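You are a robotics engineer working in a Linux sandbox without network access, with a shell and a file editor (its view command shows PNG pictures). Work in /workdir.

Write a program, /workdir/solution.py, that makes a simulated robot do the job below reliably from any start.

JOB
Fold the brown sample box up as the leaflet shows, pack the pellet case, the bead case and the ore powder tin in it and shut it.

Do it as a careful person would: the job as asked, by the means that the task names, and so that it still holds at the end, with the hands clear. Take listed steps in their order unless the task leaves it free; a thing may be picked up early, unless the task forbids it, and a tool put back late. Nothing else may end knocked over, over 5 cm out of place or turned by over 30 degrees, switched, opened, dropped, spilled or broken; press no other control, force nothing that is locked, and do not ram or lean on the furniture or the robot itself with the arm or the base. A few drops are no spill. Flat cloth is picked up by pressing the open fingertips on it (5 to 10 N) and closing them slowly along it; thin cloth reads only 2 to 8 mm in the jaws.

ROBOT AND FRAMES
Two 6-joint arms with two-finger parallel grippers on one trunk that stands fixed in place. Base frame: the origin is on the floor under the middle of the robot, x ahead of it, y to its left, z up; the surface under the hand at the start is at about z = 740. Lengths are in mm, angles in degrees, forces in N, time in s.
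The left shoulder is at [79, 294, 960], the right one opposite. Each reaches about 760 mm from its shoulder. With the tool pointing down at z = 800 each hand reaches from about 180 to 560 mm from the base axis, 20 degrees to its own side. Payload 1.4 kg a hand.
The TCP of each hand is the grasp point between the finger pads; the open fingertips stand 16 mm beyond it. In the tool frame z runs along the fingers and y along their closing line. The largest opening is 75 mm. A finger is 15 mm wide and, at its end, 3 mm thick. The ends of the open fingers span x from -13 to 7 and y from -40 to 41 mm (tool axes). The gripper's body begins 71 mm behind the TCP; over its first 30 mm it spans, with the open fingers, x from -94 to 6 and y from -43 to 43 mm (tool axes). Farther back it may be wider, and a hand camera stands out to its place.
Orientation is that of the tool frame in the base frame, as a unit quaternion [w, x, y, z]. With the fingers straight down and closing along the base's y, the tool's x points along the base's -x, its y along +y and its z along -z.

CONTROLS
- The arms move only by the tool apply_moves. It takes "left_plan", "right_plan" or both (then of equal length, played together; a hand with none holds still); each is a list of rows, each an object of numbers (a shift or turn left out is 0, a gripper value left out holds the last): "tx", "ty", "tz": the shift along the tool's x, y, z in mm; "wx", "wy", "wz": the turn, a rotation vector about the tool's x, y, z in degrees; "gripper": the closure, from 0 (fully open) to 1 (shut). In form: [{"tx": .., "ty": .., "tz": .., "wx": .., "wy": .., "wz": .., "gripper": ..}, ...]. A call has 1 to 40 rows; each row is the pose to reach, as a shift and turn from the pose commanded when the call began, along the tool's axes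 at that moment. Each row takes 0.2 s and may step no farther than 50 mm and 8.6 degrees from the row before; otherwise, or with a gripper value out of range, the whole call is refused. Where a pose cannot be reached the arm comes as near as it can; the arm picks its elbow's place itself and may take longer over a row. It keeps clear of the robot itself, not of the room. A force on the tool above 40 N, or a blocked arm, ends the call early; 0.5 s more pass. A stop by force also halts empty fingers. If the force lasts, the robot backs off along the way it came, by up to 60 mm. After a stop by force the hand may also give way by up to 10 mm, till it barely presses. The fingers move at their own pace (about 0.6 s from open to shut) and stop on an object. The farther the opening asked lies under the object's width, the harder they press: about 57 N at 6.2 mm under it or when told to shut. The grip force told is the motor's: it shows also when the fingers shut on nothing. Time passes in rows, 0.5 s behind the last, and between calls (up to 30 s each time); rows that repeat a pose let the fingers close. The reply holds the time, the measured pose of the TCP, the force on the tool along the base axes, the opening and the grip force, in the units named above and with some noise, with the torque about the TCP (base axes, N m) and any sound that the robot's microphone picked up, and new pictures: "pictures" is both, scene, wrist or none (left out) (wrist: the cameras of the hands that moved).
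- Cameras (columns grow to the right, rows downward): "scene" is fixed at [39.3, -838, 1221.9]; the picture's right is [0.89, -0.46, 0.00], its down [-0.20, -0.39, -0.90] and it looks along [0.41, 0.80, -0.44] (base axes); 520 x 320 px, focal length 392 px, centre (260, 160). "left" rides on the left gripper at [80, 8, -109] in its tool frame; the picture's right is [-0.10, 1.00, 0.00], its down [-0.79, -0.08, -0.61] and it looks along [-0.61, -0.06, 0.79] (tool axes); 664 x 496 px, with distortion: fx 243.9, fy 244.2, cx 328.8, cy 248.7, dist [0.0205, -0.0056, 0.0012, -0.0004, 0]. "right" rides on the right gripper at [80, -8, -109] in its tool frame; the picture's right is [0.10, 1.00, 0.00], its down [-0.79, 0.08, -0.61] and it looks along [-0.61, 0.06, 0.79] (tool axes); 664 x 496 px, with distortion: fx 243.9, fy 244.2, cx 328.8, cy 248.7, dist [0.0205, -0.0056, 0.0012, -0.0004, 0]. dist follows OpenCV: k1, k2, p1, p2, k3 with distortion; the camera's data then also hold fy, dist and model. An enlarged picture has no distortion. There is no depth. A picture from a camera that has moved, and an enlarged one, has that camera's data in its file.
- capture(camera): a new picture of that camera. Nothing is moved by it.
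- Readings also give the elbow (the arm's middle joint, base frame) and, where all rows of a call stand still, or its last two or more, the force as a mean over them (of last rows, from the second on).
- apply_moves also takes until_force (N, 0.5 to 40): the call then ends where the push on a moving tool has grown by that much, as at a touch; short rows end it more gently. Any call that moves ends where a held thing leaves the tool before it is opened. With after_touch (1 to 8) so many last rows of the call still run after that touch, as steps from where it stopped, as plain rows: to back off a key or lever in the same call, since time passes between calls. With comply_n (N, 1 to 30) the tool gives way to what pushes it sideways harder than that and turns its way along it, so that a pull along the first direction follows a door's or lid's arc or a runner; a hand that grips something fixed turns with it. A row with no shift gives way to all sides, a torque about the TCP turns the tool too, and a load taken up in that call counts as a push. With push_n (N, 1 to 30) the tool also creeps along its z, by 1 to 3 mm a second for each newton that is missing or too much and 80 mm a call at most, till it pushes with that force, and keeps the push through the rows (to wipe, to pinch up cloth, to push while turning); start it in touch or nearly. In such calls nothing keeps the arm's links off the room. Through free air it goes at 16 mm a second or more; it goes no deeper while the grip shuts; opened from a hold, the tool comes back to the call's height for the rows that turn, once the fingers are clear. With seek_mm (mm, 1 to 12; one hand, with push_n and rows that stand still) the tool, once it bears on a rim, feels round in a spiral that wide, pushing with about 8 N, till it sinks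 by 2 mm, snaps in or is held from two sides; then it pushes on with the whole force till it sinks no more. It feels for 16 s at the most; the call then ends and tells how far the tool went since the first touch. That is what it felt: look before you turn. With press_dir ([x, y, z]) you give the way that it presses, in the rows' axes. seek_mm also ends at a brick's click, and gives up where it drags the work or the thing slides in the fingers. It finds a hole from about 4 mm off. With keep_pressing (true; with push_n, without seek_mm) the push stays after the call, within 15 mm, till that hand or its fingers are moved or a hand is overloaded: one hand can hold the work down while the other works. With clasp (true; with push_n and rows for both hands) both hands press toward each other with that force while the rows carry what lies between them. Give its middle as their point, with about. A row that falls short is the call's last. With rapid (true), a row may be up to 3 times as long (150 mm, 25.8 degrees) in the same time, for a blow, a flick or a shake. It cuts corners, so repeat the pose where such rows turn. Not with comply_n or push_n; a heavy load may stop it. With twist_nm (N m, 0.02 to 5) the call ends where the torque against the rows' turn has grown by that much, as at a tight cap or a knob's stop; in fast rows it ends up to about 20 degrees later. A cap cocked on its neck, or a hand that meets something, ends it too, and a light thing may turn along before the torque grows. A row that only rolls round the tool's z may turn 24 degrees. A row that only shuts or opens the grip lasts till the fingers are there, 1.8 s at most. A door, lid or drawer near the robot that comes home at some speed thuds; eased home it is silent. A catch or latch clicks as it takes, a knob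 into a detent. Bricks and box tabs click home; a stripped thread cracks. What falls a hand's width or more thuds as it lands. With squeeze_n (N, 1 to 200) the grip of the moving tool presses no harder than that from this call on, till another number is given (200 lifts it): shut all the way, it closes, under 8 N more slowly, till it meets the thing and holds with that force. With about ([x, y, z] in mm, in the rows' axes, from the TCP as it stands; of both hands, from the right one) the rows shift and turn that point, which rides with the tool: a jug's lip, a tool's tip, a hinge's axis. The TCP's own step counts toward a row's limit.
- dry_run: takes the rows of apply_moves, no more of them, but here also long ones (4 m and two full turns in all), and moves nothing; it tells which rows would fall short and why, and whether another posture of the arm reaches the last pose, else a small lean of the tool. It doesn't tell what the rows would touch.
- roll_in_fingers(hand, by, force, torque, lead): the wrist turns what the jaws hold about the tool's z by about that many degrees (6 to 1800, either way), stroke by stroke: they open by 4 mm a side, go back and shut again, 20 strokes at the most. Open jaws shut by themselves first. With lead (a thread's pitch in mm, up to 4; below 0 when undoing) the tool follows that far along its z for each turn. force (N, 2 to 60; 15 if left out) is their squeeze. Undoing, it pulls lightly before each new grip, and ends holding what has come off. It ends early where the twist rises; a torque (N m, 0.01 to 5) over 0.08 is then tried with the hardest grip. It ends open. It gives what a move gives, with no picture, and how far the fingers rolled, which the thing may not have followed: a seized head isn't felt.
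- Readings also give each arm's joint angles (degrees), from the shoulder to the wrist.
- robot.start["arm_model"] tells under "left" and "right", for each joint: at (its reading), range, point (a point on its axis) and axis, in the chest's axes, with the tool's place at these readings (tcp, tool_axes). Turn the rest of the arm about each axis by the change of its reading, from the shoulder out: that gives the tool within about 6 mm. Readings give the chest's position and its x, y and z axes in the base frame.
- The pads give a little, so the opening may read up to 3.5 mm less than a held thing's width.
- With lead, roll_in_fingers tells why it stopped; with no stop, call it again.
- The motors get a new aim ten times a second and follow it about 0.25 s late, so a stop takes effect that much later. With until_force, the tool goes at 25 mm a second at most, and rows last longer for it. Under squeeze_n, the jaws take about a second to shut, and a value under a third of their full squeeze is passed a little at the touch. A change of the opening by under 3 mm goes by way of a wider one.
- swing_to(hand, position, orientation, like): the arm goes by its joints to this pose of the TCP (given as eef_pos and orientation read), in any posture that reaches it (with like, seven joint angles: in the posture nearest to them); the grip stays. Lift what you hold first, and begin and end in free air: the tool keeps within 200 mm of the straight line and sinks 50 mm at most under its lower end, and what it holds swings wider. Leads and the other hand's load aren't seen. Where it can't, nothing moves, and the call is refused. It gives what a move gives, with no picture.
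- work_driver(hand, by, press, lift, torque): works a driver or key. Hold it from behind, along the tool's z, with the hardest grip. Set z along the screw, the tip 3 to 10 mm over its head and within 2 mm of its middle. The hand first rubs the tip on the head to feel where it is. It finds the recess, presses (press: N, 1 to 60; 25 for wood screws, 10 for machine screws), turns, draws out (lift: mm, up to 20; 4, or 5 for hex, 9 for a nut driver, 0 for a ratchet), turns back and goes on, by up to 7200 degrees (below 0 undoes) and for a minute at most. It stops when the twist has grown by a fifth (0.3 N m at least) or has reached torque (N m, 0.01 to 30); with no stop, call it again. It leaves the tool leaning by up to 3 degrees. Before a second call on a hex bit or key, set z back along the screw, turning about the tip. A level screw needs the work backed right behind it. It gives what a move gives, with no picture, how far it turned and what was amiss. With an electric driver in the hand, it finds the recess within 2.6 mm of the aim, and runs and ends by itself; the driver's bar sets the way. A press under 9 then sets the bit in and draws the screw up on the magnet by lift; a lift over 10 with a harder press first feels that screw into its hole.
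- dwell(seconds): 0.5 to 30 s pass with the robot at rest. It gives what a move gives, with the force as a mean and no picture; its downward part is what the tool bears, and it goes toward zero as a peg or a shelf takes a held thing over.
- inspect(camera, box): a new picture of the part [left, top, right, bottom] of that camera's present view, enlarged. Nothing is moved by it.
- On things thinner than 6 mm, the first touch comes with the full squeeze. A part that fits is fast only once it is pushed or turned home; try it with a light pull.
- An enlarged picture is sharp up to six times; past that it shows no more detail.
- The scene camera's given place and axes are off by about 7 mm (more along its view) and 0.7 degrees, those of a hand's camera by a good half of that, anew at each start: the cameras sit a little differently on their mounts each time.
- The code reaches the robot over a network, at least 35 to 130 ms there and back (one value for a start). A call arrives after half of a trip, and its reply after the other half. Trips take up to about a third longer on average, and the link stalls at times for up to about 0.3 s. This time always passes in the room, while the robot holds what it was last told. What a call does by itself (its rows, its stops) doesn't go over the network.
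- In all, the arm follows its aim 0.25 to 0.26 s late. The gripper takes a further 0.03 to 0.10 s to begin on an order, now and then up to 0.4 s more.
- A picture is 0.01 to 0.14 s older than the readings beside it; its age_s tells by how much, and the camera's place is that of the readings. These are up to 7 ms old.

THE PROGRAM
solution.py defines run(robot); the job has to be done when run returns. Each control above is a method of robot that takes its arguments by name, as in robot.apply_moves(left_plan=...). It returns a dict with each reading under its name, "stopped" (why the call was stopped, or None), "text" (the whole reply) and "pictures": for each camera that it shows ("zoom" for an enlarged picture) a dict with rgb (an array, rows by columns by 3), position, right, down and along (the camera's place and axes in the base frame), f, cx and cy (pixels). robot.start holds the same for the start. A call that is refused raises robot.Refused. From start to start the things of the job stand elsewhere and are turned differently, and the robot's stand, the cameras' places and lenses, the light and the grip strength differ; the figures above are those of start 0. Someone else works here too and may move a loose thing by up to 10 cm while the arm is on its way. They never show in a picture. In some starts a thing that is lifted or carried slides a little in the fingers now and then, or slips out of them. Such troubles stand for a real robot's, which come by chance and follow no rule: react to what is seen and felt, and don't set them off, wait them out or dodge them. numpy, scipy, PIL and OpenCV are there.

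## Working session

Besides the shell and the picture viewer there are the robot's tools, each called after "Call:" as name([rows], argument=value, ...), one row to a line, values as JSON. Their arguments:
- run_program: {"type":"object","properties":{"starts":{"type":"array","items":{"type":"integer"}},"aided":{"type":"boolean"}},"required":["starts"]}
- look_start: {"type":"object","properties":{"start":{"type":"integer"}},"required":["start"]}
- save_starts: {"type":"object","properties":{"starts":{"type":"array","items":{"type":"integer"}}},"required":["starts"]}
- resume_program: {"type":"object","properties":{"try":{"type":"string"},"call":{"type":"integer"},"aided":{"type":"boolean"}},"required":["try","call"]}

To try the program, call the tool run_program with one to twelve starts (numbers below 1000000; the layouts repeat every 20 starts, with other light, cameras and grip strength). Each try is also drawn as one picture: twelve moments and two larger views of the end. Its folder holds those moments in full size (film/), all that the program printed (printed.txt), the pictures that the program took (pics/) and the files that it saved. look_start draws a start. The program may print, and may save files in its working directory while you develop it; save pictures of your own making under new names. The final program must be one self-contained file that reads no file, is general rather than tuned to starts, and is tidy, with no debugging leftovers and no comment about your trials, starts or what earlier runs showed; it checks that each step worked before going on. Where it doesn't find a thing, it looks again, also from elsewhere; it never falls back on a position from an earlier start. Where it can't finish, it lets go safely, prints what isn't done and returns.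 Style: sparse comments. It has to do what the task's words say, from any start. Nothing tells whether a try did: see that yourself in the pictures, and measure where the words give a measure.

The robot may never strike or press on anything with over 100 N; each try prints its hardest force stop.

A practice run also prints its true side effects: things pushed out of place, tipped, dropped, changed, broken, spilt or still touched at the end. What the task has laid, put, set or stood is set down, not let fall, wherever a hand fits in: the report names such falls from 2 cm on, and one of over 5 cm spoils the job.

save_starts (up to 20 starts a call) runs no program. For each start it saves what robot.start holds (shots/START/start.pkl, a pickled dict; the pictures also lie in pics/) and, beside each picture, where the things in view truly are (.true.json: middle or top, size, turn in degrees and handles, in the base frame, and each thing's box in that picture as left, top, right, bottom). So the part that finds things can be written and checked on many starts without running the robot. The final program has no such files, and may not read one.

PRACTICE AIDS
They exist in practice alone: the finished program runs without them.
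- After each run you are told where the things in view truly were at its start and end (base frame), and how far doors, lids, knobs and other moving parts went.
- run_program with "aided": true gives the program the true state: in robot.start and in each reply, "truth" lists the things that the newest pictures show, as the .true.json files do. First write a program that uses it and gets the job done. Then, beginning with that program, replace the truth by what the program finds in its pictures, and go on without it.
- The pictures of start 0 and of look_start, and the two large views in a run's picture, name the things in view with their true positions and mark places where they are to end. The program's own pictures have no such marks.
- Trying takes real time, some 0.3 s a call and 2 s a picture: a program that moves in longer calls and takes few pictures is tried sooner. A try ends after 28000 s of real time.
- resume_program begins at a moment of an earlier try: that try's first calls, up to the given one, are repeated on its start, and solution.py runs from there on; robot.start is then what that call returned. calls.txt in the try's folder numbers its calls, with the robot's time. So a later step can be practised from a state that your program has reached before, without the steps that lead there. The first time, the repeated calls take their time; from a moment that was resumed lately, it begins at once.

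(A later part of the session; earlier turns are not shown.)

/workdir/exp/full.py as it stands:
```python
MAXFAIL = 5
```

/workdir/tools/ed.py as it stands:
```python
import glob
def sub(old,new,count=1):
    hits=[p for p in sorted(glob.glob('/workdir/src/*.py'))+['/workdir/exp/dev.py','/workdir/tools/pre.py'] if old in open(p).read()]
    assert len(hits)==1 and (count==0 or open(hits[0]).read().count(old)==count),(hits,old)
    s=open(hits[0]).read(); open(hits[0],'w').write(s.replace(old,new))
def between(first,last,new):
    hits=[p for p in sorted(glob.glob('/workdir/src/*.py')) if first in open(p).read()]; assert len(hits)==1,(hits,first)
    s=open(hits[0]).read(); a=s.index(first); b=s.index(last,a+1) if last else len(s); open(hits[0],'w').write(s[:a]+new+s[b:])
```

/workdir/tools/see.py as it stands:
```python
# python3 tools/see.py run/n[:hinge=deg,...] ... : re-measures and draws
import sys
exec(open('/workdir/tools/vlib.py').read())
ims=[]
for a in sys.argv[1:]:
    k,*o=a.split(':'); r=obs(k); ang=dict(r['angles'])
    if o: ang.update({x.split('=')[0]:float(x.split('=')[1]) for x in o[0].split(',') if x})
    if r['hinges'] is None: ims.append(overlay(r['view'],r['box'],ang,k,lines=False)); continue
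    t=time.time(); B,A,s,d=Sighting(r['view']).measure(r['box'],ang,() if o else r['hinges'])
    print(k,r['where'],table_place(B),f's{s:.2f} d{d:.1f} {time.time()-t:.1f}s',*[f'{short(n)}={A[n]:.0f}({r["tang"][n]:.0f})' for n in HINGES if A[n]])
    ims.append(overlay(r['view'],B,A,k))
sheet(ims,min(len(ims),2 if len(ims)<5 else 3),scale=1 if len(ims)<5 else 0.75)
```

Call:
run_program(starts=[20,4,6,11], aided=true)

```text
start 20: the program ran to its end; ended at 894 s after 405 calls; force stops 2, the hardest at 40 N; side effects: none; picture: runs/056_start20/film.png
truly, at the start (base frame, mm): brown sample box middle [387.0, -86.0, 741.0], turned -175.0 degrees; pellet case middle [370.0, 231.0, 749.0], turned 29.0 degrees; brown sample box inside top [387.0, -88.0, 743.0], turned -175.0 degrees; bead case middle [542.0, 243.0, 749.0], turned -145.0 degrees; ore powder tin middle [607.0, 152.0, 749.0], turned -128.0 degrees; brown sample box right side middle [277.0, -96.0, 741.0], turned to -0.0 degrees (shut 90.0, open 0.0); brown sample box right front ear middle [266.0, 18.0, 741.0], turned to -0.0 degrees (shut 90.0, open 0.0); brown sample box front wall middle [376.0, 29.0, 741.0], turned to -0.0 degrees (shut 90.0, open 0.0); brown sample box wall top middle [374.0, 59.0, 741.0], turned to -0.0 degrees (shut 90.0, open 0.0); brown sample box right back ear middle [288.0, -211.0, 741.0], turned to 0.0 degrees (shut 90.0, open 0.0); brown sample box inner wall middle [371.0, 88.0, 741.0], turned to -0.0 degrees (shut 90.0, open 0.0); brown sample box back wall middle [398.0, -201.0, 741.0], turned to -0.0 degrees (shut 90.0, open 0.0); brown sample box left side middle [497.0, -76.0, 741.0], turned to -0.0 degrees (shut 90.0, open 0.0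); brown sample box left front ear middle [486.0, 39.0, 741.0], turned to -0.0 degrees (shut 90.0, open 0.0); brown sample box left back ear middle [508.0, -190.0, 741.0], turned to 0.0 degrees (shut 90.0, open 0.0); brown sample box right lid wing middle [308.0, -324.0, 741.0], turned to 0.0 degrees (shut 90.0, open 0.0)
truly, at the end (base frame, mm): brown sample box middle [390.0, -94.0, 741.0], turned -179.0 degrees; pellet case middle [370.0, 231.0, 749.0], turned 29.0 degrees; brown sample box inside top [390.0, -96.0, 743.0], turned -179.0 degrees; bead case middle [389.0, -134.0, 752.0], turned 127.0 degrees; ore powder tin middle [638.0, 153.0, 749.0], turned -123.0 degrees; brown sample box lid flap middle [395.0, -380.0, 851.0], turned to 83.9 degrees (shut 90.0, open 0.0); brown sample box right lid wing middle [311.0, -306.0, 817.0], turned to 80.4 degrees (shut 90.0, open 0.0); brown sample box lid middle [394.0, -309.0, 796.0], turned to -1.2 degrees (shut 90.0, open 0.0); brown sample box left lid wing middle [475.0, -303.0, 817.0], turned to 84.3 degrees (shut 90.0, open 0.0); brown sample box front wall middle [388.0, -5.0, 768.0], turned to 89.5 degrees (shut 90.0, open 0.0); brown sample box wall top middle [388.0, -8.0, 795.0], turned to 80.8 degrees (shut 90.0, open 0.0); brown sample box inner wall middle [388.0, -12.0, 769.0], turned to 98.3 degrees (shut 90.0, open 0.0); brown sample box left side middle [473.0, -93.0, 768.0], turned to 90.9 degrees (shut 90.0, open 0.0); sample box leaflet middle [627.0, -130.0, 885.0], turned -90.0 degrees; brown sample box back wall middle [392.0, -208.0, 753.0], turned to 24.4 degrees (shut 90.0, open 0.0); brown sample box right back ear middle [337.0, -182.0, 767.0], turned to 88.5 degrees (shut 90.0,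 open 0.0)
truly, parts that move: brown sample box right side turns from 90 (shut) to 0 (open) degrees: -0 at the start, -0 to 130.5 on the way, 91.2 at the end; brown sample box right front ear turns from 90 (shut) to 0 (open) degrees: -0 at the start, -0.2 to 152.6 on the way, 89.6 at the end; brown sample box front wall turns from 90 (shut) to 0 (open) degrees: -0 at the start, -0.1 to 90.5 on the way, 89.5 at the end; brown sample box wall top turns from 90 (shut) to 0 (open) degrees: -0 at the start, -0.2 to 96.6 on the way, 80.8 at the end; brown sample box right back ear turns from 90 (shut) to 0 (open) degrees: 0 at the start, -0.1 to 170.9 on the way, 88.5 at the end; brown sample box inner wall turns from 90 (shut) to 0 (open) degrees: -0 at the start, -0 to 111 on the way, 98.3 at the end; brown sample box back wall turns from 90 (shut) to 0 (open) degrees: -0 at the start, -0.9 to 24.4 on the way, 24.4 at the end; brown sample box left side turns from 90 (shut) to 0 (open) degrees: -0 at the start, -0 to 135.3 on the way, 90.9 at the end
While raising the sides: an arm was held up.
While packing the cases: the left hand does not hold the ore powder tin.
While packing the cases: the left hand does not hold the ore powder tin.
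While packing the cases: an arm was held up.
While packing the cases: the left hand does not hold the ore powder tin.

start 4: the program ran to its end; ended at 297 s after 138 calls; force stops 0; side effects: none; picture: runs/056_start4/film.png
truly, at the start (base frame, mm): brown sample box middle [467.0, -110.0, 741.0], turned 153.0 degrees; pellet case middle [496.0, 194.0, 749.0], turned 154.0 degrees; brown sample box inside top [466.0, -111.0, 743.0], turned 153.0 degrees; bead case middle [734.0, 203.0, 749.0], turned 132.0 degrees; ore powder tin middle [593.0, 114.0, 749.0], turned -98.0 degrees; brown sample box right back ear middle [316.0, -163.0, 741.0], turned to 0.0 degrees (shut 90.0, open 0.0); brown sample box right side middle [368.0, -60.0, 741.0], turned to -0.0 degrees (shut 90.0, open 0.0); brown sample box back wall middle [415.0, -213.0, 741.0], turned to -0.0 degrees (shut 90.0, open 0.0); brown sample box right lid wing middle [274.0, -270.0, 741.0], turned to 0.0 degrees (shut 90.0, open 0.0); brown sample box right front ear middle [419.0, 43.0, 741.0], turned to -0.0 degrees (shut 90.0, open 0.0); brown sample box lid middle [366.0, -312.0, 741.0], turned to -0.0 degrees (shut 90.0, open 0.0); brown sample box front wall middle [519.0, -6.0, 741.0], turned to -0.0 degrees (shut 90.0, open 0.0); brown sample box wall top middle [532.0, 21.0, 741.0], turned to -0.0 degrees (shut 90.0, open 0.0); brown sample box left back ear middle [514.0, -262.0, 741.0], turned to 0.0 degrees (shut 90.0, open 0.0); brown sample box left side middle [566.0, -159.0, 741.0], turned to -0.0 degrees (shut 90.0, open 0.0); brown sample box inner wall middle [545.0, 47.0, 741.0], turned to -0.0 degrees (shut 90.0, open 0.0)
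truly, at the end (base frame, mm): brown sample box middle [397.0, -140.0, 742.0], turned 178.0 degrees; pellet case middle [496.0, 194.0, 749.0], turned 154.0 degrees; brown sample box inside top [397.0, -141.0, 743.0], turned 178.0 degrees; bead case middle [734.0, 203.0, 749.0], turned 132.0 degrees; ore powder tin middle [593.0, 114.0, 749.0], turned -98.0 degrees; brown sample box back wall middle [392.0, -255.0, 742.0], turned to -0.0 degrees (shut 90.0, open 0.0); brown sample box right back ear middle [328.0, -223.0, 776.0], turned to 89.0 degrees (shut 90.0, open 0.0); brown sample box lid middle [388.0, -366.0, 741.0], turned to 0.0 degrees (shut 90.0, open 0.0); brown sample box right front ear middle [308.0, -21.0, 766.0], turned to 0.1 degrees (shut 90.0, open 0.0); brown sample box right side middle [304.0, -136.0, 767.0], turned to 70.4 degrees (shut 90.0, open 0.0); brown sample box left back ear middle [502.0, -259.0, 748.0], turned to 0.0 degrees (shut 90.0, open 0.0); brown sample box left lid wing middle [488.0, -373.0, 742.0], turned to 0.3 degrees (shut 90.0, open 0.0); brown sample box right lid wing middle [288.0, -365.0, 742.0], turned to 0.1 degrees (shut 90.0, open 0.0); brown sample box front wall middle [401.0, -24.0, 742.0], turned to 0.1 degrees (shut 90.0, open 0.0); brown sample box wall top middle [402.0, 6.0, 742.0], turned to -0.1 degrees (shut 90.0, open 0.0); brown sample box lid flap middle [384.0, -472.0, 742.0], turned to 0.2 degrees (shut 90.0, open 0.0)
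truly, parts that move: brown sample box right back ear turns from 90 (shut) to 0 (open) degrees: 0 at the start, -0.3 to 170.7 on the way, 89 at the end; brown sample box right side turns from 90 (shut) to 0 (open) degrees: -0 at the start, -0 to 128.9 on the way, 70.4 at the end; brown sample box back wall turns from 90 (shut) to 0 (open) degrees: -0 at the start, -0 to 0.4 on the way, -0 at the end; brown sample box right lid wing turns from 90 (shut) to 0 (open) degrees: 0 at the start, 0 to 0.1 on the way, 0.1 at the end; brown sample box right front ear turns from 90 (shut) to 0 (open) degrees: -0 at the start, -0 to 0.1 on the way, 0.1 at the end; brown sample box lid turns from 90 (shut) to 0 (open) degrees: -0 at the start, -0 to -0 on the way, 0 at the end; brown sample box front wall turns from 90 (shut) to 0 (open) degrees: -0 at the start, -0.1 to 0.3 on the way, 0.1 at the end; brown sample box wall top turns from 90 (shut) to 0 (open) degrees: -0 at the start, -0.2 to -0 on the way, -0.1 at the end
While raising the sides: the right hand cannot reach [ 355. -132.  763.].
While raising the sides: the right hand cannot reach [ 340. -133.  758.].
While folding the ears in: the left hand cannot reach [535. -89. 815.].
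While folding the ears in: the left hand cannot reach [535. -89. 815.].
While folding the ears in: the left hand cannot reach [535. -89. 815.].

start 6: the program ran to its end; ended at 1517 s after 640 calls; force stops 0; side effects: none; picture: runs/056_start6/film.png
truly, at the start (base frame, mm): brown sample box middle [279.0, -68.0, 741.0], turned -175.0 degrees; pellet case middle [395.0, 170.0, 749.0], turned -29.0 degrees; brown sample box inside top [279.0, -69.0, 743.0], turned -175.0 degrees; bead case middle [547.0, 154.0, 749.0], turned -131.0 degrees; ore powder tin middle [256.0, 234.0, 749.0], turned -133.0 degrees; brown sample box front wall middle [268.0, 48.0, 741.0], turned to -0.0 degrees (shut 90.0, open 0.0); brown sample box wall top middle [265.0, 77.0, 741.0], turned to -0.0 degrees (shut 90.0, open 0.0); brown sample box right side middle [168.0, -78.0, 741.0], turned to -0.0 degrees (shut 90.0, open 0.0); brown sample box left side middle [389.0, -58.0, 741.0], turned to -0.0 degrees (shut 90.0, open 0.0); brown sample box right front ear middle [158.0, 37.0, 741.0], turned to -0.0 degrees (shut 90.0, open 0.0); brown sample box inner wall middle [263.0, 107.0, 741.0], turned to -0.0 degrees (shut 90.0, open 0.0); brown sample box left front ear middle [378.0, 57.0, 741.0], turned to -0.0 degrees (shut 90.0, open 0.0); brown sample box back wall middle [289.0, -183.0, 741.0], turned to -0.0 degrees (shut 90.0, open 0.0); brown sample box right back ear middle [179.0, -192.0, 741.0], turned to 0.0 degrees (shut 90.0, open 0.0); brown sample box left back ear middle [399.0, -172.0, 741.0], turned to 0.0 degrees (shut 90.0, open 0.0); sample box leaflet middle [577.0, -130.0, 885.0], turned -90.0 degrees
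truly, at the end (base frame, mm): brown sample box middle [400.0, -95.0, 741.0], turned 179.0 degrees; pellet case middle [395.0, 170.0, 749.0], turned -29.0 degrees; brown sample box inside top [400.0, -97.0, 743.0], turned 179.0 degrees; bead case middle [400.0, -129.0, 752.0], turned 129.0 degrees; ore powder tin middle [232.0, 182.0, 749.0], turned -135.0 degrees; brown sample box lid flap middle [395.0, -381.0, 847.0], turned to 86.7 degrees (shut 90.0, open 0.0); brown sample box right lid wing middle [313.0, -304.0, 815.0], turned to 81.0 degrees (shut 90.0, open 0.0); brown sample box lid middle [396.0, -311.0, 794.0], turned to -1.3 degrees (shut 90.0, open 0.0); brown sample box left lid wing middle [478.0, -308.0, 815.0], turned to 82.5 degrees (shut 90.0, open 0.0); brown sample box front wall middle [402.0, -6.0, 768.0], turned to 89.5 degrees (shut 90.0, open 0.0); brown sample box wall top middle [402.0, -9.0, 795.0], turned to 81.9 degrees (shut 90.0, open 0.0); brown sample box inner wall middle [402.0, -13.0, 769.0], turned to 97.2 degrees (shut 90.0, open 0.0); clean marker middle [223.0, 550.0, 749.0], turned -90.0 degrees; brown sample box back wall middle [398.0, -209.0, 752.0], turned to 23.5 degrees (shut 90.0, open 0.0); brown sample box right back ear middle [344.0, -180.0, 768.0], turned to 88.7 degrees (shut 90.0, open 0.0); chute middle [328.0, -673.0, 765.0], turned 90.0 degrees
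truly, parts that move: brown sample box front wall turns from 90 (shut) to 0 (open) degrees: -0 at the start, -0 to 90.5 on the way, 89.5 at the end; brown sample box wall top turns from 90 (shut) to 0 (open) degrees: -0 at the start, -0.4 to 97.3 on the way, 81.9 at the end; brown sample box right side turns from 90 (shut) to 0 (open) degrees: -0 at the start, -0 to 134.4 on the way, 90.8 at the end; brown sample box left side turns from 90 (shut) to 0 (open) degrees: -0 at the start, -0 to 135.3 on the way, 90.6 at the end; brown sample box right front ear turns from 90 (shut) to 0 (open) degrees: -0 at the start, -0.2 to 146.9 on the way, 89.6 at the end; brown sample box inner wall turns from 90 (shut) to 0 (open) degrees: -0 at the start, -0 to 110.8 on the way, 97.2 at the end; brown sample box left front ear turns from 90 (shut) to 0 (open) degrees: -0 at the start, -0.9 to 154.7 on the way, 89.6 at the end; brown sample box back wall turns from 90 (shut) to 0 (open) degrees: -0 at the start, -0.5 to 23.5 on the way, 23.5 at the end
While raising the sides: the far side does not stay up.
While raising the sides: the box does not slide into place.
While raising the sides: the box does not slide into place.
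While raising the sides: the box does not slide into place.
While raising the wings and flap: the near wing does not stay up.

start 11: the program ran to its end; ended at 982 s after 405 calls; force stops 0; side effects: none; picture: runs/056_start11/film.png
truly, at the start (base frame, mm): brown sample box middle [459.0, -218.0, 741.0], turned 171.0 degrees; pellet case middle [523.0, 84.0, 749.0], turned 148.0 degrees; brown sample box inside top [458.0, -220.0, 743.0], turned 171.0 degrees; bead case middle [426.0, 79.0, 749.0], turned 69.0 degrees; ore powder tin middle [346.0, 37.0, 749.0], turned -6.0 degrees; brown sample box right side middle [349.0, -202.0, 741.0], turned to -0.0 degrees (shut 90.0, open 0.0); brown sample box right back ear middle [332.0, -316.0, 741.0], turned to 0.0 degrees (shut 90.0, open 0.0); brown sample box right front ear middle [367.0, -88.0, 741.0], turned to -0.0 degrees (shut 90.0, open 0.0); brown sample box inner wall middle [485.0, -45.0, 741.0], turned to -0.0 degrees (shut 90.0, open 0.0); brown sample box back wall middle [441.0, -333.0, 741.0], turned to -0.0 degrees (shut 90.0, open 0.0); brown sample box wall top middle [480.0, -74.0, 741.0], turned to -0.0 degrees (shut 90.0, open 0.0); brown sample box front wall middle [476.0, -104.0, 741.0], turned to -0.0 degrees (shut 90.0, open 0.0); brown sample box right lid wing middle [325.0, -431.0, 741.0], turned to 0.0 degrees (shut 90.0, open 0.0); brown sample box lid middle [425.0, -442.0, 741.0], turned to -0.0 degrees (shut 90.0, open 0.0); brown sample box left side middle [568.0, -235.0, 741.0], turned to -0.0 degrees (shut 90.0, open 0.0); brown sample box left back ear middle [551.0, -349.0, 741.0], turned to 0.0 degrees (shut 90.0, open 0.0)
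truly, at the end (base frame, mm): brown sample box middle [403.0, -135.0, 742.0], turned -178.0 degrees; pellet case middle [540.0, 105.0, 749.0], turned 151.0 degrees; brown sample box inside top [403.0, -137.0, 743.0], turned -178.0 degrees; bead case middle [578.0, 166.0, 749.0], turned 105.0 degrees; ore powder tin middle [596.0, 58.0, 749.0], turned 20.0 degrees; brown sample box back wall middle [407.0, -251.0, 742.0], turned to -0.0 degrees (shut 90.0, open 0.0); brown sample box lid middle [410.0, -361.0, 741.0], turned to 0.0 degrees (shut 90.0, open 0.0); brown sample box right back ear middle [296.0, -253.0, 742.0], turned to 0.0 degrees (shut 90.0, open 0.0); brown sample box right lid wing middle [310.0, -368.0, 742.0], turned to 0.6 degrees (shut 90.0, open 0.0); brown sample box left back ear middle [517.0, -246.0, 744.0], turned to 0.7 degrees (shut 90.0, open 0.0); brown sample box left lid wing middle [511.0, -361.0, 742.0], turned to 1.1 degrees (shut 90.0, open 0.0); brown sample box inner wall middle [397.0, 40.0, 742.0], turned to 0.1 degrees (shut 90.0, open 0.0); brown sample box lid flap middle [414.0, -467.0, 742.0], turned to 0.3 degrees (shut 90.0, open 0.0); brown sample box right side middle [292.0, -138.0, 742.0], turned to 0.0 degrees (shut 90.0, open 0.0); brown sample box wall top middle [398.0, 11.0, 742.0], turned to -0.1 degrees (shut 90.0, open 0.0); brown sample box left side middle [514.0, -131.0, 744.0], turned to 5.7 degrees (shut 90.0, open 0.0)
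truly, parts that move: brown sample box right side turns from 90 (shut) to 0 (open) degrees: -0 at the start, -0 to 0.1 on the way, 0 at the end; brown sample box right back ear turns from 90 (shut) to 0 (open) degrees: 0 at the start, 0 to 0.1 on the way, 0 at the end; brown sample box right front ear turns from 90 (shut) to 0 (open) degrees: -0 at the start, -0 to -0 on the way, -0 at the end; brown sample box inner wall turns from 90 (shut) to 0 (open) degrees: -0 at the start, -0 to 0.2 on the way, 0.1 at the end; brown sample box back wall turns from 90 (shut) to 0 (open) degrees: -0 at the start, -0.1 to 1.1 on the way, -0 at the end; brown sample box wall top turns from 90 (shut) to 0 (open) degrees: -0 at the start, -0.2 to -0 on the way, -0.1 at the end; brown sample box front wall turns from 90 (shut) to 0 (open) degrees: -0 at the start, -0.1 to 0.4 on the way, -0 at the end; brown sample box right lid wing turns from 90 (shut) to 0 (open) degrees: 0 at the start, 0 to 0.7 on the way, 0.6 at the end
While making room: the left hand does not hold the ore powder tin.
While raising the sides: the far side does not stay up.
While raising the sides: the far side does not stay up.
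While raising the sides: the far side does not stay up.
While raising the sides: the far side does not stay up.
```

```bash
cd /workdir; python3 tools/sum.py
```

```text
056_start11 
 look_round #0 t0: cal0.3 pell!#12 e[-13.0, -7.0], bead!#12 e[-10.4, -6.0], ore!#12 e[-11.4, -5.6], 
 clear_room #12 t20 632.5 -315. 740. ]: pell!#14 e[-17.4, -5.6], pell!#20 e[-15.4, -8.6], bead!#22 e[-13.0, -4.6], bead!#28 e[-13.6, -11.2], ore!#31 e[-14.4, -3.6], <#34 carry:1407 >> row 8 (left hand): the held thing left the tool; the commanded pose is now the measured one []> <PRINT  the left hand does not hold the ore powder tin.> 
 clear_room #38 t83 632.5 -315. 740. ]: ore!#41 e[-15.6, -2.4], ore!#47 e[-19.0, -6.0], slide!#54 s0.96 d1.6 e[-15.3, -4.0, -1.1], slide!#59 s0.95 d1.7 e[-15.3, -5.2, -0.4], 
 look_closely #59 t147: cal0.8 
 raise_sides #74 t176: FS=2(0)!#78 s0.94 d1.3 e[-13.9, -5.3, -0.5], FS=12(8)!#85 s0.92 d2.8 e[-13.9, -2.2, -1.4], FS=13(7)!#92 s0.92 d3.0 e[-16.7, -4.2, -1.0], FS=13(7)!#99 s0.93 d3.2 e[-17.8, -4.5, -0.9], slide!#104 s0.93 d1.7 e[-14.4, -6.4, -0.7], FS=14(7)!#106 s0.93 d3.0 e[-18.4, -5.0, -1.0], FS=15(6)!#113 s0.92 d3.2 e[-18.3, -3.2, -1.0], FS=15(6)!#120 s0.90 d3.2 e[-18.0, -4.1, -1.2], FS=14(6)!#125 s0.94 d1.8 e[-14.8, -6.4, -1.1], FS=15(6)!#127 s0.84 d3.2 e[-19.1, -4.2, -1.5], FS=15(6)!#134 s0.90 d3.2 e[-18.2, -2.6, -1.6], FS=13(6)!#139 s0.94 d1.8 e[-14.7, -7.6, -1.0], <PRINT  the far side does not stay up.> 
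 raise_sides #140 t342: FS=15(6)!#143 s0.82 d3.2 e[-19.7, -5.8, -1.4], FS=15(6)!#150 s0.94 d3.3 e[-18.4, -4.5, -0.9], FS=15(6)!#157 s0.82 d3.2 e[-19.6, -4.2, -1.3], FS=14(6)!#162 s0.93 d1.8 e[-15.4, -7.3, -0.9], FS=15(6)!#164 s0.81 d3.3 e[-19.4, -4.0, -1.4], FS=15(6)!#171 s0.85 d3.2 e[-18.5, -4.9, -0.4], FS=15(6)!#178 s0.85 d3.2 e[-19.2, -4.7, -1.4], FS=13(6)!#183 s0.94 d1.8 e[-14.9, -6.5, -0.8], FS=14(6)!#185 s0.88 d3.2 e[-19.9, -5.8, -1.1], FS=15(6)!#192 s0.89 d3.2 e[-18.2, -2.6, -1.4], FS=15(6)!#199 s0.92 d3.2 e[-18.7, -3.3, -0.6], FS=14(6)!#204 s0.94 d1.8 e[-14.4, -6.5, -1.0], <PRINT  the far side does not stay up.> 
 raise_sides #205 t500: FS=15(6)!#208 s0.79 d3.2 e[-19.3, -4.6, -1.5], FS=15(6)!#215 s0.92 d3.3 e[-17.6, -2.5, -1.3], FS=13(6)!#220 s0.95 d1.8 e[-13.8, -6.5, -1.0], FS=15(6)!#222 s0.83 d3.3 e[-18.9, -3.6, -1.4], FS=15(6)!#229 s0.87 d3.2 e[-19.2, -4.4, -1.5], FS=15(6)!#236 s0.89 d3.3 e[-18.5, -2.0, -0.7], FS=13(6)!#241 s0.94 d1.8 e[-14.6, -6.7, -0.4], FS=15(6)!#243 s0.90 d3.3 e[-20.3, -5.0, -0.9], FS=15(6)!#250 s0.82 d3.3 e[-19.1, -5.2, -0.5], FS=15(6)!#257 s0.88 d3.3 e[-17.5, -2.5, -0.8], FS=13(6)!#262 s0.93 d1.8 e[-14.4, -7.2, -0.9], FS=15(6)!#264 s0.72 d3.3 e[-19.5, -5.7, -1.3], FS=15(6)!#264 s0.72 d3.3 e[-19.5, -5.7, -1.3], FS=5(6)!#267 s0.94 d1.9 e[-14.0, -6.3, -1.3], <PRINT  the far side does not stay up.> 
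 raise_sides #274 t668: FS=8(5)!#277 s0.93 d3.3 e[-14.8, -3.9, -1.1], slide!#282 s0.95 d1.7 e[-14.4, -5.8, -1.3], FS=9(6)!#284 s0.93 d3.0 e[-16.8, -5.6, -1.2], FS=10(6)!#291 s0.93 d3.4 e[-16.1, -2.7, -1.2], slide!#296 s0.94 d1.7 e[-13.2, -6.4, -0.9], FS=9(6)!#298 s0.93 d3.1 e[-16.4, -4.8, -1.0], FS=10(6)!#305 s0.92 d3.3 e[-15.7, -3.7, -0.9], slide!#310 s0.94 d1.8 e[-15.6, -7.2, -0.9], FS=10(6)!#312 s0.92 d3.3 e[-17.3, -4.9, -1.3], FS=12(6)!#319 s0.95 d3.2 e[-17.8, -4.9, -1.2], FS=13(6)!#326 s0.90 d3.4 e[-17.8, -4.1, -0.6], FS=12(6)!#331 s0.94 d1.8 e[-14.2, -6.5, -0.7], FS=13(6)!#333 s0.92 d3.3 e[-18.6, -4.6, -1.1], <PRINT  the far side does not stay up.> 
 raise_sides #340 t826: FS=13(6)!#343 s0.92 d3.3 e[-17.7, -3.4, -1.3], FS=13(6)!#350 s0.90 d3.3 e[-18.4, -4.3, -1.1], FS=12(6)!#355 s0.93 d1.8 e[-14.9, -7.1, -0.5], FS=13(6)!#357 s0.88 d3.4 e[-19.0, -4.5, -1.0], FS=13(6)!#364 s0.94 d3.4 e[-17.1, -2.6, -0.7], FS=12(6)!#369 s0.93 d1.8 e[-13.4, -6.4, -0.6], FS=12(6)!#371 s0.93 d3.1 e[-17.1, -4.9, -0.9], FS=11(6)!#378 s0.92 d3.0 e[-16.5, -3.1, -1.2], FS=12(6)!#385 s0.89 d3.4 e[-16.7, -3.0, -0.9], slide!#390 s0.94 d1.8 e[-14.7, -6.0, -0.8], FS=12(6)!#392 s0.80 d3.4 e[-18.9, -6.0, -1.0], FS=12(6)!#399 s0.89 d3.4 e[-16.7, -3.2, -0.8], slide!#404 s0.94 d1.7 e[-14.0, -6.7, -0.9], <^^^^^^^^^^^^^^> <File "solution.py", line 1097, in stand_up> <raise Trouble(f"the {name} does not stay up")> <<run_path>.Trouble: the far side does not stay up> <#405 run:1464 PEEK box 403,-135,2 t0 FS=6 FW=1>
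056_start20 
 look_round #0 t0: cal0.5 pell, bead, ore, 
 clear_room #12 t20 562.5 -130. 740. ]: slide, 
 look_closely #18 t42: cal0.8 
 raise_sides #33 t69: FS=1(0), FS=70(17), FS=70(17) NS=-0(0)!#46 s0.66 d1.3 e[3.8, -1.6, -0.1], FS=16(17) NS=-0(0), NS=1(1), NS=12(13), NS=13(13), <#71 prise:1059 >> row 2 (right hand): passed its limit at 40 N > <PRINT  an arm was held up.> 
 raise_sides #73 t164: FS=17(17), FS=30(27), FS=69(69), NS=14(14), NS=22(22), NS=67(68), 
 fold_ears #112 t250: slide, NBE=2(-0), NBE=88(88), NS=67(68), FBE=3(-1), FBE=89(89), FS=67(69), NFE=1(-0), NFE=75(77), NS=68(68), FFE=-1(-1), FFE=78(79), FS=70(69), 
 fold_front #167 t356: FS=70(69), fold_, front=48(46) top=19(22) FFE=80(86), <#200 roll_over:1208 >>  ['heard: click, click']> front=90(90) NS=89(89), 
 raise_lid_rim #206 t434: flap=-0(0), flap=23(22), flap=32(31), flap=74(74), flap=90(89), FW=1(0), FW=2(1), FW=2(1), FW=23(20), FW=33(30), FW=69(69), FW=84(85), NW=1(1), NW=3(3), slide, NW=3(3), NW=13(14), NW=27(27), NW=67(69), NW=80(80), 
 raise_back #331 t743: raise, back=23 flap=90(84)!#345 s0.81 d1.1 e[2.7, -3.5, -0.0], 
 pack #345 t784: bead, bead[1, -41], flap=90(84)!#356 s0.79 d1.1 e[2.9, -3.8, -0.1], ore!#359 e[-13.2, 10.4], ore!#363 e[-16.0, 0.0], ore!#367 e[-16.0, 0.0], <PRINT  the left hand does not hold the ore powder tin.> 
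 pack #372 t840: ore!#376 e[-18.6, 0.6], <PRINT  the left hand does not hold the ore powder tin.> 
 pack #381 t855: ore!#385 e[-26.0, 1.4], <#386 carry:1396 >> row 8 (left hand): passed its limit at 40 N > <PRINT  an arm was held up.> 
 pack #387 t864: ore!#392 e[-31.6, 5.0], <PRINT  the left hand does not hold the ore powder tin.> 
 pack #397 t882: ore!#401 e[-27.0, 2.0], <py", line 1120, in check_grip> <raise Trouble(f"the {hand} hand does not hold the {what}")> <<run_path>.Trouble: the left hand does not hold the ore powder tin> <#405 run:1464 PEEK box 390,-94,1 t0 top=81 inner=98 back=24 lid=-1 flap=84 FS=91 FW=84 FBE=89 NW=80 NBE=88>
056_start4 
 look_round #0 t0: cal0.3 pell, bead, ore, 
 clear_room #14 t25 662.5 -130. 740. ]: slide, slide, 
 look_closely #25 t58: cal0.8 
 raise_sides #40 t86: FS=1(0), FS=72(14), FS=72(14) NS=43(0)!#53 s0.56 d1.6 e[21.9, 0.1, -0.4], FS=13(14) NS=1(0), NS=19(16), NS=25(22), <PRINT  the right hand cannot reach [ 355. -132.  763.].> 
 raise_sides #73 t168: FS=14(14) NS=25(31), NS=25(31), FS=72(14) NS=25(31), FS=71(14) NS=108(31)!#86 s0.40 d1.5 e[15.2, -7.6, 3.9], FS=13(14) NS=34(31), <PRINT  the right hand cannot reach [ 340. -133.  758.].> 
 raise_sides #92 t207: FS=14(14), slide, FS=72(14), FS=72(14) NS=43(38)!#105 s0.42 d1.3 e[2.6, 0.1, 0.3], FS=13(14) NS=43(38), NS=70(70), 
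 fold_ears #115 t254: NBE=1(-0), NBE=83(89)!#125 s0.92 d3.7 e[4.4, 2.3, -0.4], NS=70(70)!#128 s0.85 d4.2 e[1.6, 0.5, -0.3], FS=13(14) NS=70(70) NBE=86(89)!#128 s0.85 d3.9 e[1.8, 0.9, -0.3], <PRINT  the left hand cannot reach [535. -89. 815.].> 
 fold_ears #130 t286: <PRINT  the left hand cannot reach [535. -89. 815.].> 
 fold_ears #133 t291: <PRINT  the left hand cannot reach [535. -89. 815.].> 
 fold_ears #136 t296: <", line 346, in swing> <raise Trouble(f"the {hand} hand cannot reach {way.T[:3, 3].round()}")> <<run_path>.Trouble: the left hand cannot reach [535. -89. 815.]> <#138 run:1464 PEEK box 397,-140,-2 t0 NS=70 NBE=89>
056_start6 
 look_round #0 t0: cal0.4 pell!#12 e[-10.4, 1.4], bead!#12 e[-9.6, 1.6], ore, 
 clear_room #16 t34 502.5 -125. 740. ]: slide, slide!#27 s0.98 d1.6 e[-9.7, 2.6, -0.5], 
 look_closely #27 t67: cal0.6 
 raise_sides #42 t96: FS=0(0)!#46 s0.97 d1.2 e[-9.4, 2.9, -0.2], FS=15(14)!#53 s0.97 d1.2 e[-9.3, 2.9, 0.0], slide, FS=15(14)!#60 s0.97 d1.2 e[-10.6, 2.6, -0.1], slide!#65 s0.98 d1.6 e[-9.2, 1.4, -0.3], FS=15(14)!#67 s0.97 d1.2 e[-9.9, 2.3, -0.2], FS=27(24)!#74 s0.97 d1.2 e[-9.3, 2.5, 0.7], slide!#79 s0.98 d1.6 e[-9.1, 1.6, 0.3], slide!#84 s0.97 d1.6 e[-9.1, 2.4, 0.3], slide!#89 s0.98 d1.6 e[-9.5, 2.2, 0.2], FS=26(24)!#91 s0.97 d1.2 e[-9.9, 2.8, 0.2], slide, FS=26(24)!#98 s0.97 d1.2 e[-9.9, 2.8, 0.3], slide!#103 s0.98 d1.6 e[-10.0, 1.7, 0.0], FS=25(24)!#105 s0.97 d1.2 e[-10.8, 2.5, 0.1], slide!#110 s0.97 d1.6 e[-9.3, 1.8, 0.0], FS=24(24)!#112 s0.97 d1.2 e[-10.4, 2.4, 0.0], <PRINT  the far side does not stay up.> 
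 raise_sides #122 t284: FS=69(69)!#125 s0.97 d1.2 e[-10.1, 1.6, -0.0], NS=0(0)!#127 s0.97 d1.2 e[-9.7, 2.3, -0.0], slide!#132 s0.98 d1.6 e[-9.1, 3.1, 0.6], slide!#137 s0.98 d1.6 e[-9.2, 2.7, 0.3], slide!#142 s0.98 d1.6 e[-9.6, 2.3, 0.3], slide!#147 s0.98 d1.6 e[-9.6, 2.2, 0.2], slide, <PRINT  the box does not slide into place.> 
 raise_sides #153 t354: FS=69(68)!#156 s0.96 d1.2 e[-10.9, 2.1, 0.2], NS=0(0)!#158 s0.97 d1.2 e[-9.4, 2.4, 0.2], NS=1(1), slide!#170 s0.98 d1.6 e[-9.8, 2.3, 0.4], slide!#175 s0.98 d1.6 e[-9.5, 2.6, 0.3], slide!#180 s0.97 d1.6 e[-9.1, 2.8, 0.3], slide, slide, <PRINT  the box does not slide into place.> 
 raise_sides #191 t442: FS=68(68)!#194 s0.93 d1.2 e[-9.7, 3.0, 0.2], NS=1(1), NS=18(18), slide!#208 s0.98 d1.6 e[-9.9, 1.6, 0.3], slide!#213 s0.98 d1.6 e[-10.1, 1.8, 0.2], slide!#218 s0.98 d1.6 e[-9.9, 2.1, 0.3], slide!#223 s0.98 d1.6 e[-10.0, 1.8, 0.2], slide!#228 s0.98 d1.6 e[-10.4, 1.9, 0.2], <PRINT  the box does not slide into place.> 
 raise_sides #229 t529: FS=68(68)!#232 s0.90 d1.1 e[-10.3, 2.2, 0.1], NS=18(18)!#234 s0.97 d1.2 e[-9.8, 2.6, 0.1], NS=28(27)!#241 s0.97 d1.2 e[-9.4, 3.1, -0.1], NS=27(69)!#251 s0.97 d1.2 e[-9.4, 3.2, 0.6], NS=72(72)!#261 s0.97 d1.2 e[-9.1, 2.4, 0.3], 
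 fold_ears #261 t598: slide, NBE=1(-1)!#272 s0.94 d1.4 e[-12.8, 2.7, -0.4], NBE=87(89), NS=70(72)!#279 s0.89 d1.2 e[-9.1, 3.8, 1.0], FBE=2(-1)!#284 s0.89 d1.3 e[-9.1, 2.9, 0.5], FBE=83(89)!#288 s0.94 d1.2 e[-10.3, 3.8, -0.1], FS=68(69)!#291 s0.96 d1.2 e[-11.1, 4.3, 0.0], NFE=1(-0)!#297 s0.87 d1.4 e[-11.3, 1.6, 0.5], NFE=74(74)!#301 s0.85 d1.3 e[-9.5, 2.1, 0.5], NS=72(72)!#304 s0.87 d1.2 e[-9.8, 2.1, 0.4], <#306 hold_side:1110 >>  ['the right forearm leant on something, up to 8 N']> <#307 hold_side:1111 >>  ['the right forearm leant on something, up to 5 N']> FFE=-0(-1)!#309 s0.93 d1.5 e[-10.6, 0.7, -0.0], FFE=78(78)!#313 s0.96 d1.2 e[-11.0, 0.3, 0.2], FS=69(69)!#316 s0.95 d1.2 e[-10.5, 0.2, 0.2], 
 fold_front #316 t707: FS=72(69)!#319 s0.98 d1.2 e[-9.3, 1.1, 0.3], slide!#324 s0.98 d1.5 e[-9.7, 2.3, 0.1], fold_!#329 s0.99 d1.7 e[-10.1, 2.0, -0.0], front=48(46) top=18(21) FFE=79(86)!#342 s0.98 d1.3 e[-11.3, 1.8, -0.0], <#354 roll_over:1208 >>  ['heard: click, click']> front=90(90) NS=88(89)!#360 s0.98 d1.1 e[-10.6, 1.6, -0.1], 
 raise_lid_rim #360 t804: flap=0(0)!#363 s0.98 d1.1 e[-11.4, 3.2, -0.0], flap=1(1)!#370 s0.98 d1.1 e[-11.6, 2.8, -0.1], flap=22(22)!#377 s0.98 d1.1 e[-12.3, 3.1, 0.2], flap=32(28)!#384 s0.97 d1.1 e[-10.5, 2.6, 0.1], flap=72(72)!#394 s0.98 d1.1 e[-12.2, 2.5, 1.0], slide!#399 s0.98 d1.6 e[-10.0, 2.1, 0.0], flap=72(72)!#401 s0.94 d1.1 e[-12.0, 2.5, 0.1], flap=88(87)!#407 s0.97 d1.1 e[-11.0, 3.4, 0.0], FW=-1(0)!#409 s0.98 d1.6 e[-10.9, 2.1, -0.3], slide!#414 s0.98 d1.6 e[-9.2, 3.1, 0.5], slide!#419 s0.98 d1.6 e[-9.9, 3.8, 0.5], FW=1(0)!#421 s0.98 d1.6 e[-10.2, 1.9, 0.3], FW=4(4)!#428 s0.98 d1.6 e[-11.2, 2.2, -0.1], FW=21(22)!#435 s0.98 d1.6 e[-10.8, 2.1, -0.0], FW=31(33)!#442 s0.98 d1.6 e[-10.9, 1.7, 0.5], slide!#447 s0.98 d1.6 e[-9.2, 3.0, -0.2], FW=32(33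)!#449 s0.98 d1.6 e[-11.4, 2.2, -0.3], FW=72(72)!#459 s0.98 d1.6 e[-11.3, 1.7, -0.2], slide!#464 s0.98 d1.6 e[-9.8, 2.6, 0.2], FW=72(72)!#466 s0.98 d1.6 e[-10.3, 1.7, 0.1], FW=83(83)!#472 s0.98 d1.6 e[-11.0, 1.9, -0.2], NW=0(0)!#474 s0.98 d1.6 e[-9.2, 0.8, -0.2], slide, slide!#484 s0.98 d1.6 e[-9.4, 3.3, -0.4], NW=1(0)!#486 s0.98 d1.6 e[-11.1, 2.7, -0.2], slide!#491 s0.98 d1.6 e[-10.2, 2.4, 0.0], NW=1(0)!#493 s0.98 d1.6 e[-10.6, 1.3, -0.0], NW=0(0)!#500 s0.97 d1.6 e[-9.8, 2.8, 0.6], NW=0(0)!#507 s0.98 d1.5 e[-9.3, 2.4, -0.2], NW=0(0)!#514 s0.98 d1.6 e[-9.4, 2.1, 0.3], slide!#519 s0.98 d1.6 e[-9.7, 2.8, 0.1], NW=0(0)!#521 s0.98 d1.6 e[-10.3, 1.9, 0.1], NW=1(0)!#528 s0.97 d1.6 e[-9.5, 2.3, 0.4], NW=0(0)!#535 s0.97 d1.6 e[-10.2, 2.1, 0.0], <PRINT  the near wing does not stay up.> 
 raise_lid_rim #542 t1270: flap=87(87)!#545 s0.90 d1.4 e[-10.2, 2.8, 0.2], FW=83(83)!#547 s0.98 d1.6 e[-10.8, 2.1, 0.3], NW=1(1)!#549 s0.98 d1.6 e[-10.8, 2.7, 0.4], slide, NW=2(1)!#556 s0.98 d1.6 e[-9.9, 2.5, 0.2], NW=2(2)!#563 s0.98 d1.6 e[-9.6, 2.4, -0.1], NW=9(9)!#570 s0.97 d1.6 e[-9.7, 1.7, -0.2], NW=15(15)!#577 s0.92 d1.6 e[-9.7, 2.5, 0.7], NW=19(19)!#584 s0.92 d1.6 e[-9.8, 2.8, 0.3], NW=26(26)!#591 s0.91 d1.6 e[-9.8, 2.0, -0.0], <#597 prise:1068 >>  ['the right forearm leant on something, up to 13 N']> <#598 prise:1069 >>  ['the right forearm leant on something, up to 13 N']> NW=70(70)!#601 s0.98 d1.6 e[-9.6, 2.5, 0.6], NW=81(81)!#607 s0.97 d1.6 e[-9.7, 2.2, 0.0], 
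 raise_back #607 t1432: raise, back=23!#621 s0.75 d1.2 e[-9.8, 0.9, 0.2], back=21 flap=52(87) FW=76 NW=80(81)!#621 s0.77 d1.2 e[-9.7, 0.7, 0.3], back=22!#623 s0.75 d1.2 e[-10.5, 1.0, 0.3], back=20 flap=59(87) FW=77 NW=81(81)!#623 s0.75 d1.2 e[-10.4, 0.9, 0.3], back=24!#625 s0.96 d1.2 e[-10.6, 0.8, -0.0], 
 pack #625 t1481: bead!#628 e[-10.0, 1.0], bead[2, -36]!#634 e[-9.4, -1.0], pack!#636 s0.80 d1.2 e[-10.4, 0.4, 0.0], ore!#638 e[-14.6, 3.0], <#639 draw_near:1377 >>  ["left hand out of reach, approached as far as the arm can: row 6 (row 6: the arm would meet the robot's body; short by 10.0 m> <o)> <~~~~^^^^^^^^^^^^^^^^^> <File "solution.py", line 312, in play> <raise Trouble("an arm was held up")> <<run_path>.Trouble: an arm was held up> <#640 run:1464 PEEK box 400,-95,-1 t0 front=90 top=82 inner=97 back=24 lid=-1 flap=87 FW=82 NW=81 NBE=89>
```

```bash
cd /workdir
for d in runs/056*; do grep "==" $d/out.txt | sed -n '1p;$p' | tr '\n' ' '; echo; done; f() { grep -E "^#($2) " runs/$1/all.txt | cut -c1-140 | sed 's/  */ /g'; echo; }; f 056_start11 "(79|8[0-2]|8[6-9]|27[89]|28[0-9])"; f 056_start6 "(49[4-7]|50[1-4]|56[4-7]|57[1-4])"; f 056_start20 "(3[89]|4[01])"; grep -E "slide|stand_up" runs/056_start6/out.txt | sed -n 20,34p | cut -c1-52; python3 tools/see.py 056_start11/106 056_start4/47 056_start6/621 056_start20/376
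```

```text
== look_round #0 t0 04:51:23  == raise_sides #340 t826 05:08:33  
== look_round #0 t0 04:51:24  == pack #397 t882 05:11:54  
== look_round #0 t0 04:51:24  == fold_ears #136 t296 04:58:03  
== look_round #0 t0 04:51:24  == pack #625 t1481 05:25:10  
#79 t192 straddle:1028 r [100.5 0.8 6.1] e [-3.9 0.8 -5. ] r1 F [ 0. -0. -1.] w 75.1 g 0 ft [-2. 0. 1.]
#80 t194 straddle:1029 r [101. 1. 0.4] e [-3.4 1. -0.6] r1 F [ 1. -0. -3.] w 74.8 g 0 ft [5. 3. 6.]
#81 t196 prise:1053 r [102.8 4.7 -1.9] e [ 0.8 4.7 -3. ] r1 F [ -1. -0. -13.] w 60.2 g 4 ft [ 6. 1. 14.]
#82 t199 prise:1059 r [86.4 0.7 10.5] e [-15.6 0.7 -10.4] r3 F [ 2. -1. -10.] w 26.2 g 0 ft [ 2. 0. 11.]
#86 t210 straddle:1028 r [97.9 0.5 8.1] e [-5.5 0.5 -4.3] r1 F [ 0. -0. -1.] w 74.5 g 0 ft [-2. -0. 2.]
#87 t212 straddle:1029 r [98.6 0.5 1.8] e [-4.8 0.5 -0.5] r1 F [ 1. -0. -4.] w 74.5 g 0 ft [-2. -0. 4.]
#88 t214 prise:1053 r [101.6 3.1 -1. ] e [ 0.7 3.1 -3.3] r1 F [ -1. 0. -14.] w 52.0 g 3 ft [ 2. 1. 15.]
#89 t217 prise:1059 r [80.6 -0.9 2.2] e [-22.3 -0.9 -17.9] r6 F [ 2. -1. -8.] w 0.0 g 0 ft [-2. 3. 10.]
#278 t676 slide:953 l [-14.2 150.2 88.2] e [-4.2 0.2 0.3] r0 F [ 0. -1. -3.] w 0.0 g 39 ft [-2. 1. 0.]
#278 t676 slide:953 r [ -14.8 -213.5 87. ] e [-4.8 1.5 -0.9] r0 F [ 0. -0. 0.] w 28.6 g 0 ft [-2. 0. -1.]
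#279 t680 slide:954 l [ 14.6 154.6 4.6] e [-12.7 -4.1 1.7] r2 F [ 1. 0. -10.] w 0.0 g 39 ft [-3. -0. 9.]
#279 t680 slide:954 r [ -3.7 -207.7 1.2] e [-12.7 -1.8 -1.7] r3 F [ 1. 0. -7.] w 0.0 g 18 ft [-2. -1. 7.]
#280 t682 rise:864 l [ 24.4 155.2 81. ] e [-2.9 -3.5 1. ] r1 F [-0. 1. 3.] w 0.0 g 38 ft [-0. 0. -2.]
#280 t682 rise:864 r [ 4.2 -207.8 78.7] e [-4.8 -1.9 -1.3] r1 F [-0. 1. 4.] w 0.0 g 18 ft [-0. -0. -3.]
#281 t685 slide:957 l [-55.1 323.2 172.2] e [-1.6 -1.8 2.2] r0 F [0. 0. 2.] w 75.1 g 0 ft [-0. 0. -0.]
#281 t685 slide:957 r [ -13. -160.3 177.3] e [-3. -0.3 -2.7] r1 F [-0. 1. 5.] w 0.0 g 19 ft [ 0. -0. -2.]
#282 t685 slide:958 r [ 385.6 -140.8 0.7] e [-14.4 -5.8 -1.3] s0.95 d1.7
#283 t688 stand_up:1087 r [-59.3 -44.2 84.3] e [-3.7 0.8 -3.7] r1 F [ 1. -0. -3.] w 73.4 g 0 ft [-0. -2. 1.]
#284 t688 stand_up:1088 r [ 383.2 -140.6 0.8] e [-16.8 -5.6 -1.2] s0.93 d3.0 FS=9(6)
#285 t693 straddle:1028 r [98.4 1.4 9. ] e [-5.4 1.4 -3.4] r1 F [ 1. -0. -2.] w 73.4 g 0 ft [-0. 0. 2.]
#286 t694 straddle:1029 r [100.1 2.2 2.6] e [-3.7 2.2 0.3] r1 F [ 1. -1. -5.] w 73.4 g 0 ft [2. 2. 4.]
#287 t696 prise:1053 r [100.8 5.7 -0.4] e [-0.6 5.7 -2.7] r1 F [ -1. -0. -14.] w 50.0 g 4 ft [ 3. 0. 14.]
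#288 t700 prise:1059 r [80.5 0.1 1.9] e [-23.2 0.1 -18.7] r5 F [ 3. -1. -10.] w 0.0 g 30 ft [-0. 2. 10.]
#289 t703 prise:1061 r [99. 2. 65.8] e [-4.9 2. -4.2] r1 F [-0. -0. 0.] w 74.5 g 0 ft [-6. -2. -0.]

#494 t1152 straddle:1028 r [ -98.3 -243.4 10.4] e [-2.7 -2.4 -0.7] r1 F [ 0. -0. -0.] w 73.4 g 0 ft [-3. 0. 3.]
#495 t1153 straddle:1029 r [-102.9 -242.8 1. ] e [-7.3 -1.8 0.1] r1 F [ 1. -1. -5.] w 73.4 g 0 ft [-1. -0. 4.]
#496 t1155 prise:1053 r [ -96.4 -241.3 0.6] e [-5.1 -0.3 -0.6] r1 F [ 1. -0. -15.] w 56.5 g 8 ft [-3. -0. 16.]
#497 t1158 prise:1059 r [ -77.2 -242.1 8.5] e [ 15.8 -1.1 -10.4] r4 F [-1. 1. -7.] w 14.8 g 0 ft [-3. -1. 7.]
#501 t1169 straddle:1028 r [ -98.1 -242.9 10.8] e [-2.5 -1.9 -0.2] r0 F [ 0. -0. -0.] w 74.3 g 0 ft [ 1. -1. 2.]
#502 t1170 straddle:1029 r [-102.1 -242.7 1. ] e [-6.6 -1.7 0.1] r1 F [ 1. -1. -3.] w 74.2 g 0 ft [ 0. -1. 4.]
#503 t1172 prise:1053 r [ -97.2 -241.8 0.6] e [-5.9 -0.8 -0.6] r1 F [ 1. -0. -14.] w 58.0 g 8 ft [-3. -0. 14.]
#504 t1176 prise:1059 r [ -76.8 -241.3 8.3] e [ 16.1 -0.3 -10.6] r4 F [-1. 0. -8.] w 13.0 g 0 ft [-3. 1. 5.]
#564 t1325 straddle:1028 r [ -98.6 -242.4 10.2] e [-3. -1.4 -0.9] r0 F [ 0. -0. 0.] w 74.2 g 0 ft [-0. -0. 1.]
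#565 t1326 straddle:1029 r [-103.3 -242.5 1.2] e [-7.8 -1.5 0.3] r1 F [ 1. -1. -5.] w 74.0 g 0 ft [-2. -0. 8.]
#566 t1329 prise:1053 r [ -98.9 -241.3 1.1] e [-7.7 -0.3 -0.1] r2 F [ 2. -1. -17.] w 52.0 g 15 ft [-3. -1. 19.]
#567 t1332 prise:1059 r [ -86.4 -241.5 10.2] e [ 7.6 -0.5 -8.3] r2 F [ 0. 1. -6.] w 20.5 g 0 ft [-5. 0. 9.]
#571 t1343 straddle:1028 r [ -98.3 -242.8 10.9] e [-2.8 -1.8 -0.2] r0 F [ 0. -0. -2.] w 74.5 g 0 ft [ 1. -0. 1.]
#572 t1344 straddle:1029 r [-102.5 -242.8 0.9] e [-6.9 -1.8 -0. ] r1 F [ 1. -1. -5.] w 74.3 g 0 ft [-0. -0. 6.]
#573 t1346 prise:1053 r [ -95.8 -241. 0.5] e [-4.9 0. -0.7] r1 F [ 1. -1. -17.] w 57.6 g 7 ft [-4. 0. 16.]
#574 t1350 prise:1059 r [ -85.3 -240.9 11.4] e [ 6.1 0.1 -7.3] r2 F [ 0. 0. -7.] w 24.1 g 0 ft [-5. -1. 8.]

#38 t84 straddle:1028 r [102.1 -0. 9.1] e [-2.4 -0. -2. ] r0 F [-0. -0. -2.] w 74.5 g 0 ft [-1. -0. 1.]
#39 t86 straddle:1029 r [103.4 0.7 0.8] e [-1.1 0.7 -0.2] r0 F [ 0. -0. -4.] w 74.5 g 0 ft [-4. -2. 3.]
#40 t88 prise:1053 r [103.3 3.3 -0.3] e [ 1.4 3.3 -1.4] r1 F [ -1. 0. -13.] w 55.4 g 4 ft [-1. 0. 14.]
#41 t91 prise:1059 r [98.4 3.1 19.6] e [-4.6 3.1 -1. ] r1 F [-1. -1. -9.] w 49.4 g 10 ft [ 1. 1. 13.]

#125 t288 stand_up:1088 r [ 323.9 -136.4    1. ] e [
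#127 t290 stand_up:1088 r [ 324.3 -135.7    1. ] e [
#132 t303 slide:958 r [ 353.9 -136.9    0.6] e [-9.1
#137 t316 slide:958 r [ 357.8 -136.3    0.3] e [-9.2
#142 t328 slide:958 r [ 357.4 -136.7    0.3] e [-9.6
#147 t340 slide:958 r [ 358.4 -136.8    0.2] e [-9.6
#152 t353 slide:958 r [ 359.  -137.     0.2] e [-9. 
PRINT While raising the sides: the box does not slid
#156 t358 stand_up:1088 r [ 357.1 -136.9    0.2] e [
#158 t361 stand_up:1088 r [ 358.6 -136.6    0.2] e [
#165 t378 stand_up:1088 r [ 356.  -135.     0.4] e [
#170 t391 slide:958 r [ 356.2 -135.7    0.4] e [-9.8
#175 t403 slide:958 r [ 357.5 -136.4    0.3] e [-9.5
#180 t416 slide:958 r [ 357.9 -136.2    0.3] e [-9.1
#185 t428 slide:958 r [ 358.5 -136.3    0.3] e [-8.5
056_start11/106 stand_up:1088 [ 385.8 -141.1   -0. ] s0.93 d3.0 0.3s FS=14(7)Traceback (most recent call last):
  File "/workdir/tools/see.py", line 6, in <module>
    k,*o=a.split(':'); r=obs(k); ang=dict(r['angles'])
                         ~~~^^^
  File "<string>", line 3, in obs
IndexError: list index out of range
```

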